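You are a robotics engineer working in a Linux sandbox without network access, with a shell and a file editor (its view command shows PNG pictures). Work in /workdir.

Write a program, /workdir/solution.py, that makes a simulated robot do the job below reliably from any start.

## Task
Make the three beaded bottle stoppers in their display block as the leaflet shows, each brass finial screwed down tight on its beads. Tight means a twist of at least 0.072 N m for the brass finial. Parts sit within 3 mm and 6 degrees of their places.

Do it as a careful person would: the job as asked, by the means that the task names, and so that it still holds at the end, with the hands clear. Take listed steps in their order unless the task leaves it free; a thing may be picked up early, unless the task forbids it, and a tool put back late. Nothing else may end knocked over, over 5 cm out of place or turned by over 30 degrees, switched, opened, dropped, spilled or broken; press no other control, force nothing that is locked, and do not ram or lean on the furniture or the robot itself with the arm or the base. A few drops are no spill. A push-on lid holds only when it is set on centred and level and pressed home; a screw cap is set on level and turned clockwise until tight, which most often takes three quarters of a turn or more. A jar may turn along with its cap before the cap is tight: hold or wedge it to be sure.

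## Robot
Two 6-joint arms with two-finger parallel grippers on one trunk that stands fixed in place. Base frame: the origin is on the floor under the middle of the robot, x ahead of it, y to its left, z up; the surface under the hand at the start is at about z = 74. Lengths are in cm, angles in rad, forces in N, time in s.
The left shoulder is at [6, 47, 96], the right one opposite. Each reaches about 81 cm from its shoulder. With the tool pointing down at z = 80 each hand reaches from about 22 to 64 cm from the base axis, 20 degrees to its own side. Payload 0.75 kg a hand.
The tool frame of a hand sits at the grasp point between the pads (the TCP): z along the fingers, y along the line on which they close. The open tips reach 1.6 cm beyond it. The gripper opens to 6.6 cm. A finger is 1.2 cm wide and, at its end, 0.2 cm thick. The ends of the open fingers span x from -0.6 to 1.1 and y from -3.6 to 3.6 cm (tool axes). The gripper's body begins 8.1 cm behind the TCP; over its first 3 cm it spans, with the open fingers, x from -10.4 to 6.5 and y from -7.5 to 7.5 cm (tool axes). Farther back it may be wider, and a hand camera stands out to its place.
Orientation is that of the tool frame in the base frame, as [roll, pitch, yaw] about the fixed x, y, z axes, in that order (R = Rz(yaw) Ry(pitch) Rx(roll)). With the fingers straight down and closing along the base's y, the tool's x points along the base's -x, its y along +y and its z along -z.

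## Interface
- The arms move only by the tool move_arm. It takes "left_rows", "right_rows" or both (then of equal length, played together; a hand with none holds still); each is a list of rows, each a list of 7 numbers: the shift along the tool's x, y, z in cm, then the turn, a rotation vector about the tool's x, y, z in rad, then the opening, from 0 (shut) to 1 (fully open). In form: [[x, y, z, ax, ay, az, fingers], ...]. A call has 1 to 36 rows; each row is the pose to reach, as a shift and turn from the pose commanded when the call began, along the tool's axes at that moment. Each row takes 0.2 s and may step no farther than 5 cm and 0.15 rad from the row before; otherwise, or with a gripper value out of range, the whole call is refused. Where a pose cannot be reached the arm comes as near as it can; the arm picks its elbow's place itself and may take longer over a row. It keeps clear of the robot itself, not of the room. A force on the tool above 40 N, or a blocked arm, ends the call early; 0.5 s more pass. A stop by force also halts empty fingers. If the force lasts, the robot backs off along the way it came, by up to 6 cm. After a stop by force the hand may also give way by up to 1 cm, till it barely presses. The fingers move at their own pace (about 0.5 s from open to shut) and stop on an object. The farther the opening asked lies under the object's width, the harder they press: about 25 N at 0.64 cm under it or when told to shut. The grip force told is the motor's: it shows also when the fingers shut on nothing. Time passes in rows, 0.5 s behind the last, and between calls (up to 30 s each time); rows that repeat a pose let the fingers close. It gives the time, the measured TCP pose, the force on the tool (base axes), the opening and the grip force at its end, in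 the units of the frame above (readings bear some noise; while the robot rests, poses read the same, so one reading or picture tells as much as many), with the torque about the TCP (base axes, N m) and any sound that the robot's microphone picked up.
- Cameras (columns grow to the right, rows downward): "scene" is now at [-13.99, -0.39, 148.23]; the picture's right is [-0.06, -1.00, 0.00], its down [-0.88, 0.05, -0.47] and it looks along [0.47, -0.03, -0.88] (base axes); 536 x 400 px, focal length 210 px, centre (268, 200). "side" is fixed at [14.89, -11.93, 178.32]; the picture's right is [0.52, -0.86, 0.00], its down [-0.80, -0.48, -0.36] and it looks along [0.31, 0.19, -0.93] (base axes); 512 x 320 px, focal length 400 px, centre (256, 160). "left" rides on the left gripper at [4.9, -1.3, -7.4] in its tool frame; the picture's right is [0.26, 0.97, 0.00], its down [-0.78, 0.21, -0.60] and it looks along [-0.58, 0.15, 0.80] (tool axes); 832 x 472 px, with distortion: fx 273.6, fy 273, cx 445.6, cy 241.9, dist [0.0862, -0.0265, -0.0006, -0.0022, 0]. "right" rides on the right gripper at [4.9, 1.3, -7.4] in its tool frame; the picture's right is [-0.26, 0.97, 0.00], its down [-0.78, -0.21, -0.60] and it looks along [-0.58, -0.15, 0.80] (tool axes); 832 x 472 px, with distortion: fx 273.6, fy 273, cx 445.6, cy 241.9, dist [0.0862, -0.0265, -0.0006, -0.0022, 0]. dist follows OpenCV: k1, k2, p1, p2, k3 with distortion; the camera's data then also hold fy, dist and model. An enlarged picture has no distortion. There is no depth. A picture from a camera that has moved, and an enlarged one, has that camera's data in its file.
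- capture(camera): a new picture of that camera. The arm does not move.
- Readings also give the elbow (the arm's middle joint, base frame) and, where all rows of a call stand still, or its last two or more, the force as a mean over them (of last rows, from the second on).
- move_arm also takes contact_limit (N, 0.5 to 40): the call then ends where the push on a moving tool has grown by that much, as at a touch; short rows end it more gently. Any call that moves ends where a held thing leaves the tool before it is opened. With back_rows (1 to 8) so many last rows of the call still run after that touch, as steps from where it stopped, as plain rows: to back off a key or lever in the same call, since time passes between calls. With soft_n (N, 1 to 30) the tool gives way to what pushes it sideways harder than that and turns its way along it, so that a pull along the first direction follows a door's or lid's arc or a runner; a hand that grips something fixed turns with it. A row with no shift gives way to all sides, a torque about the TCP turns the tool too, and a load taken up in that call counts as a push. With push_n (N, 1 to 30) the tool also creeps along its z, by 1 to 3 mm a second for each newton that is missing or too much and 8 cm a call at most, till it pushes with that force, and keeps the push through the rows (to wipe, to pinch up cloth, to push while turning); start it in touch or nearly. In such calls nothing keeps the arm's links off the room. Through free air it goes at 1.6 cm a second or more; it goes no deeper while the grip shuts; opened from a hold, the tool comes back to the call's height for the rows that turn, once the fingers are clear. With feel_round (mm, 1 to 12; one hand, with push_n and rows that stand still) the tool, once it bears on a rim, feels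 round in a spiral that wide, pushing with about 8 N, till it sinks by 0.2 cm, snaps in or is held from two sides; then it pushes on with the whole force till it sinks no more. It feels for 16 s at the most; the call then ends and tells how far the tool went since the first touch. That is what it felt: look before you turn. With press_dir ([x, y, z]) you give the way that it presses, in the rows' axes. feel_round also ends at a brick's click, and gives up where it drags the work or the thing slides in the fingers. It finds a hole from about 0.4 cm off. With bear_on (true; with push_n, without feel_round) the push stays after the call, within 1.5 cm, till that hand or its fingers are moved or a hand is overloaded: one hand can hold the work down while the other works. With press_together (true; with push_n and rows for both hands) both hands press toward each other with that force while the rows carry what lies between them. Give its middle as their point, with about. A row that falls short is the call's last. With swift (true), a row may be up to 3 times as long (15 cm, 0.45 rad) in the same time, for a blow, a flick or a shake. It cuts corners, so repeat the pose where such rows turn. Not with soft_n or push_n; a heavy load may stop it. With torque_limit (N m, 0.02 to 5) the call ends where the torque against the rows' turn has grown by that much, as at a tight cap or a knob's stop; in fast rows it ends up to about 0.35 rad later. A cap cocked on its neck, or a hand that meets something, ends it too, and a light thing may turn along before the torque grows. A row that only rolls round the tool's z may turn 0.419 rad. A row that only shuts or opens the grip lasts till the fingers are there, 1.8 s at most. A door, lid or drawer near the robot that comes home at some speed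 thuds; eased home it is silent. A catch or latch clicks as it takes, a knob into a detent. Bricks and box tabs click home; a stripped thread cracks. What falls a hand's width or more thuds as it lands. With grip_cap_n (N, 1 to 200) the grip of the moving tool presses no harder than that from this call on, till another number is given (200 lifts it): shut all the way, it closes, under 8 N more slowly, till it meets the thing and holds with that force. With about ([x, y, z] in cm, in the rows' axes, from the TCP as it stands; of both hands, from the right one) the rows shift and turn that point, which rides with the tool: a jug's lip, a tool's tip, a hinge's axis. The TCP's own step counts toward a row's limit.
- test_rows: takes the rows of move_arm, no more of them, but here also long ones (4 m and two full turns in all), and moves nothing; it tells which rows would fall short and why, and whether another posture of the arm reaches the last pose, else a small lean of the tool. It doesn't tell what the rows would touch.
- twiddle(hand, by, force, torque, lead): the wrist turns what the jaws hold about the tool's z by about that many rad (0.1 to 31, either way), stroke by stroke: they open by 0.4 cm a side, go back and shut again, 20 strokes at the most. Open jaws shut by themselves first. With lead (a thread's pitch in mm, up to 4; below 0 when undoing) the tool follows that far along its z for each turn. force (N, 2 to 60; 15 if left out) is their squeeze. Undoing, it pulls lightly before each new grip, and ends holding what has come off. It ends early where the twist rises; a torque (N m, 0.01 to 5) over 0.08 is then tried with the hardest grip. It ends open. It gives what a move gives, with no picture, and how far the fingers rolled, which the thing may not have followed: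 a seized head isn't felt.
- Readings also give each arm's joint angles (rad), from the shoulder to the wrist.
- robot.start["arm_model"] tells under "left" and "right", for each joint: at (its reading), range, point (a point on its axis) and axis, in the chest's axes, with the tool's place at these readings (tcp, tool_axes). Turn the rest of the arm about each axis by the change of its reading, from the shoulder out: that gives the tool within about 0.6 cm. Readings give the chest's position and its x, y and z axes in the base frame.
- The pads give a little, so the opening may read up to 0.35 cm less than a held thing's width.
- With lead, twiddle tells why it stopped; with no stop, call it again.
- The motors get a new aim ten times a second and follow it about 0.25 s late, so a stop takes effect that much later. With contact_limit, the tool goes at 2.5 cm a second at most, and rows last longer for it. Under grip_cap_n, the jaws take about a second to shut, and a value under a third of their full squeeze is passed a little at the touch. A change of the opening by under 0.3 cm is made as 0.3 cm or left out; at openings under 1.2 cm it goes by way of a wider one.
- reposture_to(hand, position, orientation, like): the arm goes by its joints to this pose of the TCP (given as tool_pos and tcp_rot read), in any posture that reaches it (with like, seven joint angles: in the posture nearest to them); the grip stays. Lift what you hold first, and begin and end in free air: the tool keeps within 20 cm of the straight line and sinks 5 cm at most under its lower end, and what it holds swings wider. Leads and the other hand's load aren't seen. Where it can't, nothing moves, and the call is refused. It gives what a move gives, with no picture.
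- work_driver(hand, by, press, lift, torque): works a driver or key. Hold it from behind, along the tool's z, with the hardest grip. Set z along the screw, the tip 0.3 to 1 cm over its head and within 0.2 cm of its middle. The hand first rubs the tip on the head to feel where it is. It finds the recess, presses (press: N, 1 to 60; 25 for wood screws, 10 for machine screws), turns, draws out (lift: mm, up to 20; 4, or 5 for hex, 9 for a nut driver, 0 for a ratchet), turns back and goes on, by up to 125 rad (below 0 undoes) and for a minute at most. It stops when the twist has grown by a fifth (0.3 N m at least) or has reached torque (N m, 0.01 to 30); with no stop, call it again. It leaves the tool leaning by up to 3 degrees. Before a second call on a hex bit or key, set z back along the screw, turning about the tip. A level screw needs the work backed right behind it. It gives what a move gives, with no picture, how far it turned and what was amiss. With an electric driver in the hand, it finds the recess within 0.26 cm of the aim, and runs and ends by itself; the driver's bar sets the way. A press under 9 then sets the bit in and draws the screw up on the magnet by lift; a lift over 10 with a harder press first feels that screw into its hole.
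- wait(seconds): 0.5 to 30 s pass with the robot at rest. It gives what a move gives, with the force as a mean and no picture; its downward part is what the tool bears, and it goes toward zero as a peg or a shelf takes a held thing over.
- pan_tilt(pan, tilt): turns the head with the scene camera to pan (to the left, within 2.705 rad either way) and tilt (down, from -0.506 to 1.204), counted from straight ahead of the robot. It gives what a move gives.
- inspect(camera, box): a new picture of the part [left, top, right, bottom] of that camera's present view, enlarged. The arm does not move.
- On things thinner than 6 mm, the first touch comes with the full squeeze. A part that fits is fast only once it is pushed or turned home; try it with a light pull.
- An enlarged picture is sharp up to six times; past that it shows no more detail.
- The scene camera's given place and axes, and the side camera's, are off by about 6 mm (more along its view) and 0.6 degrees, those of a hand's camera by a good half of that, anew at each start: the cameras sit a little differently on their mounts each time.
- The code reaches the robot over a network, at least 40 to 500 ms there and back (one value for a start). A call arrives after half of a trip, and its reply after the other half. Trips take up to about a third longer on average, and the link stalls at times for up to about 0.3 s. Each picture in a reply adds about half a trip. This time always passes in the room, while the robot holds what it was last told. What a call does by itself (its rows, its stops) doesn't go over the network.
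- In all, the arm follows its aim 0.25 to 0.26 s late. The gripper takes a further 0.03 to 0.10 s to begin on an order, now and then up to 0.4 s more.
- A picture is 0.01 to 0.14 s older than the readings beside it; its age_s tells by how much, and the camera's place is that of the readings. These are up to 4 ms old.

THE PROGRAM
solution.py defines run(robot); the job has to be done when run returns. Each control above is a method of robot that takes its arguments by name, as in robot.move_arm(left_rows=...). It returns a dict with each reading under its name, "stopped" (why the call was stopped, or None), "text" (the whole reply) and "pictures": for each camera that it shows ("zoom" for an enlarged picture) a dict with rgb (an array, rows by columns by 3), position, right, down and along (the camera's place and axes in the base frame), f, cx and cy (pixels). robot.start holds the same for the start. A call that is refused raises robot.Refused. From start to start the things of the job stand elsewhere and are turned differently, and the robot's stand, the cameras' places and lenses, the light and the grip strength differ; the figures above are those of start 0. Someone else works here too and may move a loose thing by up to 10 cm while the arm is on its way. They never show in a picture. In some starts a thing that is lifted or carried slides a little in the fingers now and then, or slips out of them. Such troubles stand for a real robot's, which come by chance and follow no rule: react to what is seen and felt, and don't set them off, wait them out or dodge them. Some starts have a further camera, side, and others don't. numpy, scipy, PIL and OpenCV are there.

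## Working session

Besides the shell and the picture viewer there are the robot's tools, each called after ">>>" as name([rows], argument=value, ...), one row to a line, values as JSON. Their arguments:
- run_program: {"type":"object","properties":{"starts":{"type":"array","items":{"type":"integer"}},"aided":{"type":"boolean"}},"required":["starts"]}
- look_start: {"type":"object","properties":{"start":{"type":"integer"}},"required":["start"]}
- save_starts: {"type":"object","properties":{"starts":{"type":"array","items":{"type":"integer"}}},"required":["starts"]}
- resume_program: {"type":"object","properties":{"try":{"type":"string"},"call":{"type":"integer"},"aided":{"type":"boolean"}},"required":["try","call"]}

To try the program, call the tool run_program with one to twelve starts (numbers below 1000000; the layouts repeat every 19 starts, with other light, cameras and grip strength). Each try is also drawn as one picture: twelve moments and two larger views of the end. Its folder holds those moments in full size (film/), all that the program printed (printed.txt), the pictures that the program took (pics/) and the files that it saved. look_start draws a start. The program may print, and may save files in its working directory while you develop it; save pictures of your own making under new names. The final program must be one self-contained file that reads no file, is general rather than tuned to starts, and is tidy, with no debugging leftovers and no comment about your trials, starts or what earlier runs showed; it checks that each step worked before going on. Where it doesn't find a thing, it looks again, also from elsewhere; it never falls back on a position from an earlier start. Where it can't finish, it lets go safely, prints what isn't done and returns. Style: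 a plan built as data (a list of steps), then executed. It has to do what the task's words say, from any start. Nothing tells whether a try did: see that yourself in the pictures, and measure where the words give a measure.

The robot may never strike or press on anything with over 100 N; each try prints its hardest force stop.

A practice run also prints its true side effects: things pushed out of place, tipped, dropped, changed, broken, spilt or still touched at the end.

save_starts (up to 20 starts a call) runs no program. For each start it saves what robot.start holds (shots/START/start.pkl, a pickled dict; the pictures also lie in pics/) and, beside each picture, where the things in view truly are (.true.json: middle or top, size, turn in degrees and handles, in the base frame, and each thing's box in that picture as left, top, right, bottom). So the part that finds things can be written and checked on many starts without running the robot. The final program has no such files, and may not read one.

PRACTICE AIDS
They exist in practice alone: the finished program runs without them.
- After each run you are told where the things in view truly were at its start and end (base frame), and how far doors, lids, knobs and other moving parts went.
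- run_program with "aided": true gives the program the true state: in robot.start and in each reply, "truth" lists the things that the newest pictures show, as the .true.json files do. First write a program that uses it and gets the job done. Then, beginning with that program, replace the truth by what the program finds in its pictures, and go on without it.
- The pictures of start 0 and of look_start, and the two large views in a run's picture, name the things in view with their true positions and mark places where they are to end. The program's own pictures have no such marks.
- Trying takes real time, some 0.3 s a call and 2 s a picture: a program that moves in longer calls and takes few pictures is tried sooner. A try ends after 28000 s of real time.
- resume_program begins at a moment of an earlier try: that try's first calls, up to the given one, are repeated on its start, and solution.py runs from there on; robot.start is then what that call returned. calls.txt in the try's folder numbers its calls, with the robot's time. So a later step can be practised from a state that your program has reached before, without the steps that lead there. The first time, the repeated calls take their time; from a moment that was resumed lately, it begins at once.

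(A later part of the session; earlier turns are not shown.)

```bash
cd /workdir/src; sed -n 1,260p i_skills.py
```

```text
# ------------------------------------------------------------ looking around

# Places of the left hand (x, y, z, heading, lean), mirrored for the right one.
SURVEY = [(30, 36, 92, -15, -20), (32, 42, 96, -5, -25), (42, 54, 92, 20, -25), (48, 50, 94, 45, -25),
          (49, 48, 95, 30, 15), (44, 49, 97, -50, -25), (57, 28, 96, -95, 15), (53, 17, 96, -100, 15),
          (38, 26, 96, -75, 10), (46, 20, 92, -60, 40), (40, 10, 94, -50, 30), (42, 4, 97, -45, 20),
          (36, 0, 95, -20, 60), (44, 14, 99, -30, 50), (44, 26, 100, -15, 25), (28, 22, 90, 10, 25),
          (34, 12, 102, 25, 5), (30, 4, 92, -10, 15), (26, 10, 96, -55, -10), (32, 18, 98, -20, 0)]


class Scout:
    """Finds the things with the hands' cameras, and again when they are not where they were."""

    def __init__(self, cell):
        self.cell = cell

    def stations(self, vary):
        """The survey's places as arms and joint angles, a little varied if so asked."""
        found = []
        for arm, place in itertools.product(self.cell.arms, SURVEY):
            with suppress(Trouble):
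                found.append((arm, self.cell.station(arm, *(place + vary * np.random.uniform(-1, 1, 5) * [2, 3, 2, 10, 5]))))
        return found

    def tour(self, stations):
        """Pictures from those of the stations that are clear."""
        cell, views = self.cell, []
        for arm, goal in stations:
            if cell.obstacles(arm, parked=True).gaps(arm.balls(goal, FULL_OPEN)).min() > 1.5:
                with suppress(Trouble):
                    cell.travel(arm, goal, FULL_OPEN)
                    views.append(arm.look())
        if len(views) < 2:
            raise Trouble("the arms can't get about to look")
        return views

    def survey(self, vary):
        """Calibrate the arms and find everything. Gives the leaflet's beads for each hole."""
        cell, views = self.cell, self.tour(self.stations(vary))
        points = calibrate(views, {arm.hand: arm.kinematics for arm in cell.arms})
        for arm in cell.arms:
            arm.target = arm.joints
        block = find_block(views)
        board = find_board(views, block.p[2] + BLOCK.bottom)
        table = Pose(board.p + BOARD.bottom * UP)
        cell.leaflet = find_leaflet(views, points, block, table.p[2])
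        cell.block, cell.board, cell.table, cell.fixtures = block, board, table, []
        find_parts(cell, views)
        cell.fixtures = [(REST, part.pose) for part in cell.parts if part.shape is STEM and part.pose is not None]
        return read_leaflet(views, cell.leaflet, cell.parts)

    def search(self, part):
        """Look for a part near the place where it was last seen, and then everywhere."""
        def distance(station):
            camera = station[0].camera_at(station[1])
            return norm(camera.p - part.last_seen) * (1.5 - unit(part.last_seen - camera.p) @ camera.axis)

        if part.last_seen is not None:
            stations = self.stations(False)
            limit = sorted(map(distance, stations))[6]
            find_parts(self.cell, self.tour([station for station in stations if distance(station) < limit]))
        if part.pose is None:
            self.recount()
        if part.pose is None:
            raise Trouble(f"the {part} is nowhere to be seen")

    def recount(self):
        """Find the block, with what stands in it, and all loose parts anew."""
        cell, views = self.cell, self.tour(self.stations(True))
        block = find_block(views)
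        for part in cell.parts:
            if part.hole is None:
                part.lose()
            else:
                part.pose = block @ cell.block.inverse() @ part.pose
        cell.block = block
        find_parts(cell, views)

    def examine(self, arm, part):
        """Take a close look at a loose part. If it turns out to be another one, the two swap places."""
        cell, place, span = self.cell, part.pose.p, part.shape.radius + 0.8
        view = arm.look(part.pose.place(corners_of((-2.2, 2.2), (-2.2, 2.2), (-span, span))))
        looker, ground = Looker([view], place, span, cell.screens([part])), cell.ground(place)
        if part.shape is STEM:
            sightings = [(*recognise(looker, STEM, [part.pose], 0.4, 1), part)]
        else:
            colours = colours_at([view], place) + [part.colour]
            rivals = [other for other in cell.parts if other.hole is None and other.colour in colours]
            fits = {shape: recognise(looker, shape, [shape.standing(place, axes, ground) for axes in shape.attitudes], 0.3, 4)
                    for shape in {other.shape for other in rivals}}
            sightings = [(score - 2 * max(colour_misses([view], pose.p)[other.colour] - 0.02, 0) - 0.12 * (other is not part),
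                          pose, other) for other in rivals for score, pose in [fits[other.shape]]]
        score, pose, seen = max(sightings, key=lambda sighting: sighting[0])
        if seen.shape is CUBE:
            pose = find_bore(view, pose, part.pose.axis)
        note("examine", part, [(round(f[0], 2), str(f[2])) for f in sightings], pose.p, pose.p - place, pose.axis)  #DEV
        shot(view, [(seen.shape, pose)], f"{part} {score:.2f}", cell.screens([part]))  #DEV
        if score < 0.37:
            part.lose()
            raise Trouble(f"the {part} is not where it was")
        part.pose, seen.pose = seen.pose, pose
        if seen is not part:
            raise Trouble(f"that is the {seen} and not the {part}")

    def look_at(self, arms, hole, top):
        """Pictures of what stands in a hole, up to that point."""
        ends = np.array([self.cell.block.place(HOLES[hole]), top])
        return [arm.look((ends[:, None] + corners_of(*[(-1.8, 1.8)] * 3)).reshape(-1, 3)) for arm in arms]

    def compare(self, views, hole, shape, guess, modes, held=False):
        """Fit a part in the pictures, after laying each of them onto what stands in the hole already.

        Gives how far that base lies from its known place in the first picture, and the part's score and pose.
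        """
        cell, stack = self.cell, [part for part in self.cell.stack(hole) if part.shape.seat < shape.seat]
        foot, mouth = cell.block.place(HOLES[hole]), cell.mouth(hole, shape)
        screens = [thing for thing in cell.screens(cell.stack(hole)) if stack or thing[0] is not BLOCK] + views[0].screens
        if stack:
            base = [(COLLAR, stack[0].pose), (ROD, stack[0].pose)] + [(part.shape, part.pose) for part in stack[1:]]
            pivot, play, radius = stack[0].pose.place(STEM.bottom * UP), spread([0.02, 0.02, 0.1], 0.2), 4.5
        else:
            base, pivot, play, radius = [(BLOCK, cell.block)], foot, spread([0, 0, 0.005], 0.2), 8
        fits = [Looker([view], (foot + mouth) / 2, radius, screens + [(shape, guess)]).fit(base, pivot, play) for view in views]
        if max(fit.score for fit in fits) < 0.25:
            raise Astray(f"the {base[0][0].name} is not where it was")
        marks = [fit.motion.place(mouth) for fit in fits]
        note("   base", [(round(fit.score, 2), mark - mouth) for fit, mark in zip(fits, marks)])  #DEV
        for view, mark in zip(views, marks):
            view.pose = view.pose.shifted(marks[0] - mark)
        placed = [(body, fits[0].motion @ pose) for body, pose in base]
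        guess = guess if held else fits[0].motion @ guess
        fit = Looker(views, guess.p, shape.radius + 0.8, screens + placed).fit([(shape, guess)], guess.p, modes)
        note("   part", round(fit.score, 2), guess.gap_to(fit.motion @ guess) * np.repeat([57.3, 1], 3))  #DEV
        for view, base_fit in zip(views, fits): shot(view, placed + [(shape, fit.motion @ guess)], f"{base_fit.score:.2f} {fit.score:.2f}", screens)  #DEV
        return fits[0].motion, fit.score, fit.motion @ guess

    def sees_seated(self, arms, part, hole, attitudes, least_score):
        """Whether the part rests on its seat in one of these attitudes. If not, it counts as lost."""
        shape, place = part.shape, self.cell.seat(part.shape, hole) + 0.35 * (part.shape is FINIAL) * UP
        views, sightings = self.look_at(arms, hole, place + shape.top * UP), []
        part.lose()
        for guess in (Pose(place, axes) for axes in attitudes):
            offset, score, pose = self.compare(views, hole, shape, guess, spread([0.02, 0.02, 0.15], [0.1, 0.1, 0.2]))
            sightings.append((score, offset.inverse() @ pose))
        score, pose = max(sightings, key=lambda sighting: sighting[0])
        if score > least_score and abs(pose.p[2] - place[2]) < 0.45:
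            part.pose, part.hole = Pose(np.r_[place[:2], pose.p[2]] if shape is FINIAL else place, about(2, heading_of(pose.R[:, 0]))), hole
            check("confirm", arms[0], part, hole, round(score, 2), pose.p - place)  #DEV
        else: note("not seated", part, score, pose.p - place)  #DEV
        return part.hole is not None

    def has_fallen_home(self, part, hole):
        """Whether a part that was lost over its hole has come to rest on its seat."""
        if part.last_seen is None or norm((part.last_seen - self.cell.seat(part.shape, hole))[:2]) > 2.5:
            return False
        for arm in self.cell.arms:
            self.cell.park(arm)
        return self.sees_seated(self.cell.arms, part, hole, leaning(0, 22, 90 if part.shape in (CUBE, STEM) else 1), 0.4)

    def read_turn(self, views, hole, most):
        """How far the stem has turned clockwise since it was last seen, which is by that angle at most.

        The cube tells which face of the collar is which, and a turn counts only if the cube has shared it.
        """
        stem, cube = self.cell.stack(hole)[:2]
        looker, turns = Looker(views[:1], stem.pose.p, 3.0, self.cell.screens([stem, cube])), []
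        for part, shape, period in ((stem, COLLAR, 60), (cube, CUBE, 90)):
            guesses = [Pose(part.pose.p, about(2, -turn * DEG) @ part.pose.R) for turn in range(0, period, 15)]
            fits = [(looker.fit([(shape, guess)], guess.p, spread([0, 0, 0.12], 0.15)), guess) for guess in guesses]
            fit, guess = max(fits, key=lambda found: found[0].score)
            turns.append(-heading_of((fit.motion @ guess).R[:, 0]) + heading_of(part.pose.R[:, 0]))
            part.pose = Pose(part.pose.p, (fit.motion @ guess).R)
            note("   turn", shape.name, round(fit.score, 2), round(wrap(turns[-1]) / DEG))  #DEV
        choices = wrap(turns[0] - 5 * DEG, 60 * DEG) + np.array([5, 65, 125]) * DEG
        misses = abs(wrap(choices - turns[1], 90 * DEG))
        best = np.argmin(misses + 0.1 * abs(choices) + (choices > most + 20 * DEG))
        return choices[best] if misses[best] < 0.5 * choices[best] else 0.0


# ------------------------------------------------------------------ handling

class Fitter:
    """Picks parts up, lays them down, and puts them into the holes and onto the rods."""

    def __init__(self, cell, scout):
        self.cell, self.scout, self.held, self.widths = cell, scout, None, {}

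    def plan(self, part, hole, whim, begun=()):
        """The way to the hole or, failing that, to a free spot. A part with neither has to be found anew."""
        for goal in dict.fromkeys([hole, None]):
            way = Planner(self.cell, part, goal, whim).best(begun)[1]
            if way is not None:
                note("way", part, show(way))  #DEV
                return way
        part.lose()
        raise Trouble(f"there is no way to move the {part}")

    def carry(self, part, hole, whim):
        """Bring a part to its seat in a hole or, without one, to a free spot."""
        for _ in range(5):
            put = self.pick(part, hole, whim)
            if put.seats:
                return self.insert(part, hole, put)
            self.lay_down(part, put)
            if hole is None:
                return None
        raise Trouble(f"the {part} won't lie as it should")

    def pick(self, part, hole, whim):
        """Go to the part, look at it and lift it. Gives the reach with which to put it."""
        way = self.plan(part, hole, whim)
        for _ in range(5):
            self.cell.travel(way[0].arm, way[0].joints[1], way[0].opening(part.shape))
            self.scout.examine(way[0].arm, part)
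            way = self.plan(part, hole, whim)
            if way[0].is_near():
                break
        else:
            raise Trouble(f"no grip on the {part} holds up to a closer look")
        pick, arm = way[0], way[0].arm
        arm.width = pick.opening(part.shape)
        arm.line(pick.tool.shifted(-2.5 * pick.tool.axis), pick.tool)
        arm.settle(pick.tool)
        arm.grip(0)
        note("gripped", part, arm.opening, arm.pose.local(part.pose.p), pick.grip.p)  #DEV
        part.lose()
        self.held, arm.load = (part, pick), (part.shape, pick.grip)
        self.check_grip(arm, part)
        arm.line(pick.tool.raised(pick.lift))
        self.check_grip(arm, part)
        self.widths[part.shape] = arm.opening
        return way[1]

    def check_grip(self, arm, part):
        if not 0.72 * part.shape.width < arm.opening < part.shape.width + 0.3:
            raise Trouble(f"the {part} is not in the {arm.hand} hand")

    def let_go(self, arm, part, pose, opening):
        arm.grip(opening)
        part.pose, self.held, arm.load = pose, None, None
        tool = arm.kinematics.tool(arm.target)
        arm.line(tool.shifted(-STAND_OFF * tool.axis))

    def lay_down(self, part, put):
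        arm = put.arm
        self.cell.travel(arm, put.joints[2])
        arm.line(put.tool.raised(0.6))
        arm.line(put.tool, pace=0.3, free=False)
        self.check_grip(arm, part)
        self.let_go(arm, part, self.cell.laid(part.shape, put.part), put.opening(part.shape))

    def empty_hand(self):
        """Lay down what is still held after a trouble, or note where it was lost."""
        for lay in (self.lay_aside, self.lay_aside, self.lay_aside, self.lay_here):
            if self.held is not None:
                with suppress(*MISHAPS):
                    lay(*self.held)
```

```bash
cd /workdir/src; sed -n '261,$p' i_skills.py; cat lint.py
```

```text
    def lay_aside(self, part, pick):
        arm = pick.arm
        arm.grip(0)
        part.last_seen = place = (arm.pose @ arm.load[1]).p
        if arm.opening < 0.8:
            self.held, arm.load = None, None
            return
        over_block = self.cell.ground(place) > self.cell.board.p[2] + 1
        clear = self.cell.mouth(1, part.shape)[2] + HOVER - part.shape.bottom if over_block else self.cell.board.p[2] + LIFT
        arm.line(arm.pose.raised(max(clear - place[2], 0)))
        self.lay_down(part, self.plan(part, None, 0.3, [pick])[1])

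    def lay_here(self, part, pick):
        """Lower the part as far as there is room, and let go of it."""
        arm, low = pick.arm, pick.arm.pose
        obstacles = self.cell.obstacles(arm)
        for pose in [low.raised(-depth) for depth in np.arange(0, 30, 0.3)]:
            q = arm.kinematics.solve(pose, arm.target)
            if q is None or obstacles.gaps(arm.balls(q, arm.opening, arm.load)).min() < 0:
                break
            low = pose
        with suppress(Trouble):
            arm.line(low)
        self.let_go(arm, part, None, pick.opening(part.shape))

    def holding_at(self, arm, point):
        """The tool pose that holds its part upright, with the part's bottom at that point."""
        shape, grip = arm.load
        axes = (arm.pose @ grip).R
        return Pose(point - shape.bottom * UP, swing(axes[:, 2], UP) @ axes) @ grip.inverse()

    def sight(self, arm, part, hole):
        """See how the part lies in the hand, where it may have slid. Gives the hole's mouth or the rod's tip.

        A small part shows its tilt poorly, so a fit with more play has to be clearly better to count.
        """
        shape, held, sightings = part.shape, arm.pose @ arm.load[1], []
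        views = self.scout.look_at([arm, self.cell.other(arm)], hole, held.place(shape.top * UP))
        play = spread([0.03, 0.07, 0.03], [0.2, 0.12, 0.2], arm.pose.R)
        for modes in [spread([0, 0, 0.03], 0.25)] * (shape is not STEM) + [play, 3 * play]:
            offset, score, pose = self.scout.compare(views, hole, shape, held, modes, held=True)
            sightings.append((score - 0.09 * len(sightings), offset, pose))
            if modes is play and score > 0.5:
                break
        merit, offset, pose = max(sightings, key=lambda sighting: sighting[0])
        if merit < 0.2:
            raise Trouble(f"the {part} does not lie in the hand as it should")
        arm.load = shape, arm.pose.inverse() @ pose
        return offset.place(self.cell.mouth(hole, shape))

    def line_up(self, arm, part, hole):
        """Hover until the pictures show the part upright over its mouth, which is given."""
        for _ in range(5):
            self.check_grip(arm, part)
            mouth = self.sight(arm, part, hole)
            goal = self.holding_at(arm, mouth + HOVER * UP)
            gap = arm.pose.gap_to(goal)
            if norm(gap[:3]) < 0.12 and norm(gap[3:5]) < 0.9:
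                return mouth
            arm.line(goal)
        raise Trouble(f"the {part} won't come into line")

    def insert(self, part, hole, put):
        """Lower the part into the hole or onto the rod. Where it misses, lift it and aim again."""
        cell, arm, shape = self.cell, put.arm, part.shape
        by_corners = shape is STEM and arm.opening < 2.72
        arm.load = shape, put.grip @ Pose(np.zeros(3), about(2, by_corners * np.pi / 6))
        cell.travel(arm, put.joints[2])
        for attempt in range(5):
            mouth = self.line_up(arm, part, hole) + 0.12 * (attempt > 1) * level(2.1 * attempt)
            above = self.holding_at(arm, mouth + 0.35 * UP)
            arm.line(above, pace=0.5)
            arm.settle(above, arm.load[1].place(shape.bottom * UP))
            check("above", arm, part, hole, arm.pose.gap_to(above)[3:])  #DEV
            if self.start_thread(arm, part, hole, mouth) if shape is FINIAL else self.slide_on(arm, part, hole, mouth):
                axes = rested(shape, arm.pose @ arm.load[1], 0.5).R
                self.let_go(arm, part, Pose(cell.seat(shape, hole), axes), put.opening(shape))
                if not self.scout.sees_seated([arm, cell.other(arm)], part, hole, [axes], 0.25):
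                    raise Trouble(f"the {part} is not on its seat")
                return
            arm.line(self.holding_at(arm, mouth + HOVER * UP))
        raise Trouble(f"the {part} won't go down")

    def lower(self, arm, point, pace, slack=0.4):
        """Whether the held part's bottom got down to that point, or so much over it."""
        goal = self.holding_at(arm, point)
        arm.line(goal, pace=pace, free=False)
        note("   lowered", arm.pose.p - goal.p, arm.reading("force"))  #DEV
        return arm.pose.p[2] < goal.p[2] + slack

    def miss(self, arm, part, hole):
        """How far the held part's bottom is seen from the mouth."""
        mouth = self.sight(arm, part, hole)
        check("miss", arm, part, hole, (arm.pose @ arm.load[1]).place(part.shape.bottom * UP) - mouth)  #DEV
        return (arm.pose @ arm.load[1]).place(part.shape.bottom * UP) - mouth

    def slide_on(self, arm, part, hole, mouth):
        """Whether the part found its hole or rod, and went down to where it is let go."""
        shape = part.shape
        if not self.lower(arm, mouth - 0.9 * UP, 0.4):
            return False
        miss = self.miss(arm, part, hole)
        depth = (self.cell.mouth(hole, shape) - self.cell.seat(shape, hole))[2] - shape.bottom - release_of(shape)
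        return norm(miss[:2]) < 0.6 and miss[2] < -0.3 and self.lower(arm, mouth - depth * UP, 0.8, 1.2)

    def start_thread(self, arm, part, hole, mouth):
        """Set the finial on the rod and give it a first turn. From here on, lifting it could pull the stem out."""
        part.last_seen, self.held = mouth, None
        for _ in range(3):
            self.lower(arm, mouth - 0.4 * UP, 0.25)
            miss = self.miss(arm, part, hole) * [1, 1, 0]
            if norm(miss) < 0.2:
                break
            mouth = (arm.pose @ arm.load[1]).place(FINIAL.bottom * UP) * [1, 1, 0] - miss + mouth * UP
            arm.line(self.holding_at(arm, mouth + 0.35 * UP), pace=0.4, free=False)
        else:
            self.lower(arm, mouth - 0.4 * UP, 0.25)
        turning = Swing(self.cell, arm, arm.kinematics.tool(arm.target), (arm.pose @ arm.load[1]).p, hole)
        turning.go(turning.span()[1], Wedge())
        check("turned", arm, part, hole, turning.angle / DEG)  #DEV
        return True


# ------------------------------------------------------------------ screwing

TURN = 2 * np.pi
PIVOT_DEPTH = 9.0
FACET = 45 * DEG
STROKES = np.array([30, 37.5, 45, 82.5, 90, 97.5, 105]) * DEG
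STALLS = 3


@dataclass(frozen=True)
class Wedge:
    """How the hand jams a stem in its hole: it tilts and shifts along the line of the jaws and pushes along the fingers.

    A wedge with a shift is a hard one. It keeps its direction while the hand swings, a light one goes round with the hand.
    """
    tilt: float = 0.0
    push: float = 0.0
    shift: float = 0.0


# The hard wedges hold a stem against more than the twist that counts as tight. They change sides, so the block stays put.
LIGHT_WEDGES = [Wedge(0, 0.15), Wedge(5 * DEG, 0.3), Wedge(6.5 * DEG, 0.5)]
HARD_WEDGES = [Wedge(side * 5.5 * DEG, 0.5, side * shift) for shift in (1.1, 1.4) for side in (1, -1)]


class Swing:
    """A leaning hand that goes round the upright axis of a stopper."""

    STEP = 7.5 * DEG

    def __init__(self, cell, arm, tool, centre, hole):
        self.arm, self.tool, self.centre, self.angle = arm, tool, centre, 0.0
        self.obstacles, self.spans = cell.obstacles(arm, cell.stack(hole), parked=True), {}

    def pose(self, angle, wedge=Wedge(), bearing=None):
        """The tool at that angle, with the wedge directed as it would be at the bearing."""
        bearing = angle if bearing is None else bearing
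        across = self.arm.side * self.tool.R[:, 1]
        jam = moved(self.centre - PIVOT_DEPTH * UP,
                    np.r_[wedge.tilt * np.cross(UP, across), wedge.push * self.tool.axis + wedge.shift * across])
        after, before = (moved(self.centre, np.r_[turn * UP, 0, 0, 0]) for turn in (bearing, angle - bearing))
        return after @ jam @ before @ self.tool

    def limit(self, way, wedge):
        """How far the hand can go that way."""
        kinematics, last, reached = self.arm.kinematics, None, 0.0
        for angle in np.arange(11) * self.STEP:
            pose = self.pose(way * angle, wedge)
            q = kinematics.solve(pose, EASY_JOINTS if last is None else last)
            if (q is None or kinematics.spare(pose) < 0.8 or (last is not None and abs(q - last).max() > 0.5)
                    or room_for(self.obstacles, self.arm, q, FINIAL.width + JAW_PLAY) < 0.5):
                break
            last, reached = q, angle
        return reached

    def span(self, wedge=Wedge()):
        """The first and, clockwise from there, the last angle that the hand reaches with and without the wedge."""
        if wedge not in self.spans:
            self.spans[wedge] = np.array([self.limit(1, wedge), self.limit(-1, wedge)])
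        return np.minimum(self.spans[wedge], abs(self.span()) if wedge != Wedge() else np.inf) * [1, -1]

    def longest(self, wedge):
        """The longest stroke with that wedge. Strokes by whole facets of the knurl keep the jaws on its flats."""
        return max(STROKES[STROKES < np.ptp(self.span(wedge)) + 0.01], default=0.0)

    def go(self, angle, wedge=None):
        """Swing to that angle, either in free air or with the finial in the jaws and a wedge on the way."""
        angles = np.linspace(self.angle, angle, int(abs(angle - self.angle) / self.STEP + 0.99) + 1)
        if wedge is None:
            poses = [self.pose(on) for on in angles[len(angles) > 1:]]
        else:
            bearing, pause = (angles.mean(), 4) if wedge.shift else (None, 1)
            poses = [self.pose(on, wedge, bearing) for on in np.r_[pause * [self.angle], angles, pause * [angle]]]
            poses.append(self.pose(angle))
        self.angle = angle
        self.arm.follow(self.arm.trace(poses), wedge is None)


class Turner:
    """Screws a finial down in strokes, since the arms can't reach it from straight above."""

    def __init__(self, cell, scout, widths):
        self.cell, self.scout, self.widths, self.swing, self.hole = cell, scout, widths, None, None

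    def come_to(self, hole):
        """Bring the open hand with the widest swing to the finial."""
        cell, pose, swings = self.cell, self.cell.stack(hole)[-1].pose, []
        for arm, lean, aside in itertools.product(cell.arms, np.array([30, 40, 50]) * DEG, (0, -30 * DEG, 30 * DEG)):
            tool = hand_at(FINIAL, pose, aim(heading_of(pose.p - arm.kinematics.shoulder) + aside, lean))
            swing = Swing(cell, arm, tool, pose.p, hole)
            light, hard = swing.longest(LIGHT_WEDGES[-1]), [min(swing.longest(wedge), FACET) for wedge in HARD_WEDGES[2:]]
            if light and any(hard):
                swings.append((light * (2 - lean) + sum(hard) + all(hard) - 0.1 * abs(aside), swing))
        if not swings:
            raise Trouble("no hand can turn the finial")
        swing = max(swings, key=lambda found: found[0])[1]
        note("swings", [(s.arm.hand[0], [round(s.longest(w) / DEG) for w in LIGHT_WEDGES[1:] + HARD_WEDGES[2:]]) for _, s in swings], swing.arm.hand, swing.tool.axis)  #DEV
        self.swing, self.hole, tool = swing, hole, swing.tool
        cell.travel(swing.arm, swing.arm.solve(tool.shifted(-STAND_OFF * tool.axis), EASY_JOINTS), FINIAL.width + JAW_PLAY)
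        self.watch([swing.arm, cell.other(swing.arm)])
        swing.go(0.0)

    def watch(self, arms, turned=0.0):
        """Aim the swing at the finial. Gives the gap under it, and how far the stem has followed a turn of the hand."""
        swing, hole, finial = self.swing, self.hole, self.cell.stack(self.hole)[-1]
        views = self.scout.look_at(arms, hole, finial.pose.p)
        followed = self.scout.read_turn(views, hole, turned)
        offset, score, seen = self.scout.compare(views, hole, FINIAL, finial.pose, spread(0, [0.1, 0.1, 0.08]))
        if score < 0.25:
            finial.lose()
            raise Trouble("the finial is not on its rod")
        change = np.clip(offset.local(seen.p) - finial.pose.p, -0.25, 0.25)
        finial.pose = finial.pose.raised(0.4 * change[2])
        centre, gap = offset.place(finial.pose.p + change * [1, 1, 0]), (finial.pose.p - self.cell.seat(FINIAL, hole))[2]
        swing.tool, swing.centre = swing.tool.shifted(centre - swing.centre), centre
        drift = offset.place(self.cell.stack(hole)[0].pose.p) - self.cell.stack(hole)[0].pose.p
        for part in self.cell.stack(hole):
            part.pose = part.pose.shifted(drift * [0.4, 0.4, 0])
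        check("watch", swing.arm, finial, hole, "gap %.2f followed %.0f" % (gap, followed / DEG), centre - self.cell.seat(FINIAL, hole))  #DEV
        note("     change", change, round(score, 2))  #DEV
        return gap, followed

    def take_hold(self):
        """Shut the jaws on the finial's knurl. The opening tells if they are on the barrel below or on the dome."""
        swing, arm = self.swing, self.swing.arm
        for _ in range(4):
            arm.settle(swing.pose(swing.angle))
            arm.grip(0)
            excess = arm.opening - self.widths[FINIAL]
            note("   hold", arm.opening, round(excess, 2))  #DEV
            if abs(excess) < 0.1:
                return
            arm.grip(FINIAL.width + JAW_PLAY)
            swing.tool = swing.tool.raised(0.15 * np.sign(excess))
        raise Trouble("the jaws find no hold on the finial")

    def stroke(self, angle, wedge):
        """Turn the finial clockwise by that angle, swing back with open jaws, and watch what came of it."""
        swing, arm = self.swing, self.swing.arm
        start = (swing.span(wedge).sum() + angle) / 2
        if abs(start - swing.angle) > 0.01:
            swing.go(start)
            self.watch([arm])
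        self.take_hold()
        swing.go(start - angle, wedge)
        check("half", arm, self.cell.stack(self.hole)[-1], self.hole, arm.opening)  #DEV
        arm.grip(FINIAL.width + JAW_PLAY)
        swing.go(start)
        return self.watch([arm], angle)

    def screw_down(self):
        """Turn the finial down onto the beads, and on until the hard wedges no longer hold the stem or the jaws slip."""
        swing, gap, stalls, spare = self.swing, release_of(FINIAL), 0, 4 * TURN
        light = [wedge for wedge in LIGHT_WEDGES if swing.longest(wedge)]
        hard = itertools.cycle([wedge for wedge in HARD_WEDGES if swing.longest(wedge)])
        for _ in range(100):
            wedge = light[0] if light else next(hard)
            angle = min(swing.longest(wedge), FACET if wedge.shift else np.inf)
            gap, followed = self.stroke(angle, wedge)
            spare -= (angle - followed) * (gap < 0.2)
            if light and followed > max(0.35 * angle, 13 * DEG):
                light.pop(0)
            elif wedge.shift and followed > 13 * DEG:
                stalls += 1
                spare = min(spare, (STALLS - stalls) * TURN / 2)
            note("  stroke", round(angle / DEG), "stage", (LIGHT_WEDGES + HARD_WEDGES).index(wedge), "followed", round(followed / DEG), "spare", round(spare / DEG))  #DEV
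            if spare <= 0:
                break
        if spare > 0 or gap > 0.3:
            raise Trouble("the finial does not come down on the beads")

    def face_front(self):
        """Turn the whole stopper until it shows the faces that the leaflet shows."""
        swing, (stem, cube) = self.swing, self.cell.stack(self.hole)[:2]
        for _ in range(8):
            self.watch([swing.arm, self.cell.other(swing.arm)])
            collar_turn, cube_turn = (heading_of(self.cell.block.R.T @ part.pose.R[:, 0]) for part in (stem, cube))
            angles = (cube_turn + 14 * DEG) % (TURN / 4) - 14 * DEG + np.array([0, TURN / 4])
            angle = min(angles, key=lambda turn: abs(wrap(collar_turn - turn - TURN / 12, TURN / 6)) + 0.05 * turn)
            note("  front", round(collar_turn / DEG), round(cube_turn / DEG), round(angle / DEG))  #DEV
            if abs(angle) < 3.5 * DEG:
                return
            self.stroke(min(angle, np.ptp(swing.span())), Wedge())

    def leave(self):
        self.swing.go(0.0)
        tool = self.swing.tool
        self.swing.arm.line(tool.shifted(-STAND_OFF * tool.axis))
import ast,sys,re,collections
src=open(sys.argv[1]).read(); tree=ast.parse(src)
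for n,l in enumerate(src.split('\n'),1):
    if len(l)>120: print('long',n,l)
    if l!=l.rstrip(): print('space',n)
words=collections.Counter(re.findall(r'[A-Za-z_]\w*',src))
used=collections.Counter([n.id for n in ast.walk(tree) if isinstance(n,ast.Name) and isinstance(n.ctx,ast.Load)]+[n.attr for n in ast.walk(tree) if isinstance(n,ast.Attribute) and isinstance(n.ctx,ast.Load)])
for n in ast.walk(tree):
    if isinstance(n,(ast.FunctionDef,ast.ClassDef)) and not used[n.name] and not n.name.startswith('__'): print('unused def',n.name)
    if isinstance(n,ast.Attribute) and isinstance(n.ctx,ast.Store) and not used[n.attr]: print('unused attr',n.attr)
    if isinstance(n,(ast.Import,ast.ImportFrom)):
        for a in n.names:
            if not used[a.asname or a.name]: print('unused import',a.name)
    if isinstance(n,ast.FunctionDef):
        loads={m.id for m in ast.walk(n) if isinstance(m,ast.Name) and isinstance(m.ctx,ast.Load)}
        for v in {m.id for m in ast.walk(n) if isinstance(m,ast.Name) and isinstance(m.ctx,ast.Store)}|{a.arg for a in n.args.args}:
            if v not in loads and v not in('_','self'): print('unused local',n.name,v)
for n in tree.body:
    if isinstance(n,ast.Assign):
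        for m in ast.walk(n):
            if isinstance(m,ast.Name) and isinstance(m.ctx,ast.Store) and not used[m.id]: print('unused global',m.id)
import builtins
defined={m.id for m in ast.walk(tree) if isinstance(m,ast.Name) and isinstance(m.ctx,ast.Store)}|{m.name for m in ast.walk(tree) if isinstance(m,(ast.FunctionDef,ast.ClassDef,ast.ExceptHandler))}|{m.arg for m in ast.walk(tree) if isinstance(m,ast.arg)}|{a.asname or a.name for m in ast.walk(tree) if isinstance(m,(ast.Import,ast.ImportFrom)) for a in m.names}|set(dir(builtins))
print('undefined',{m.id for m in ast.walk(tree) if isinstance(m,ast.Name)}-defined)
```

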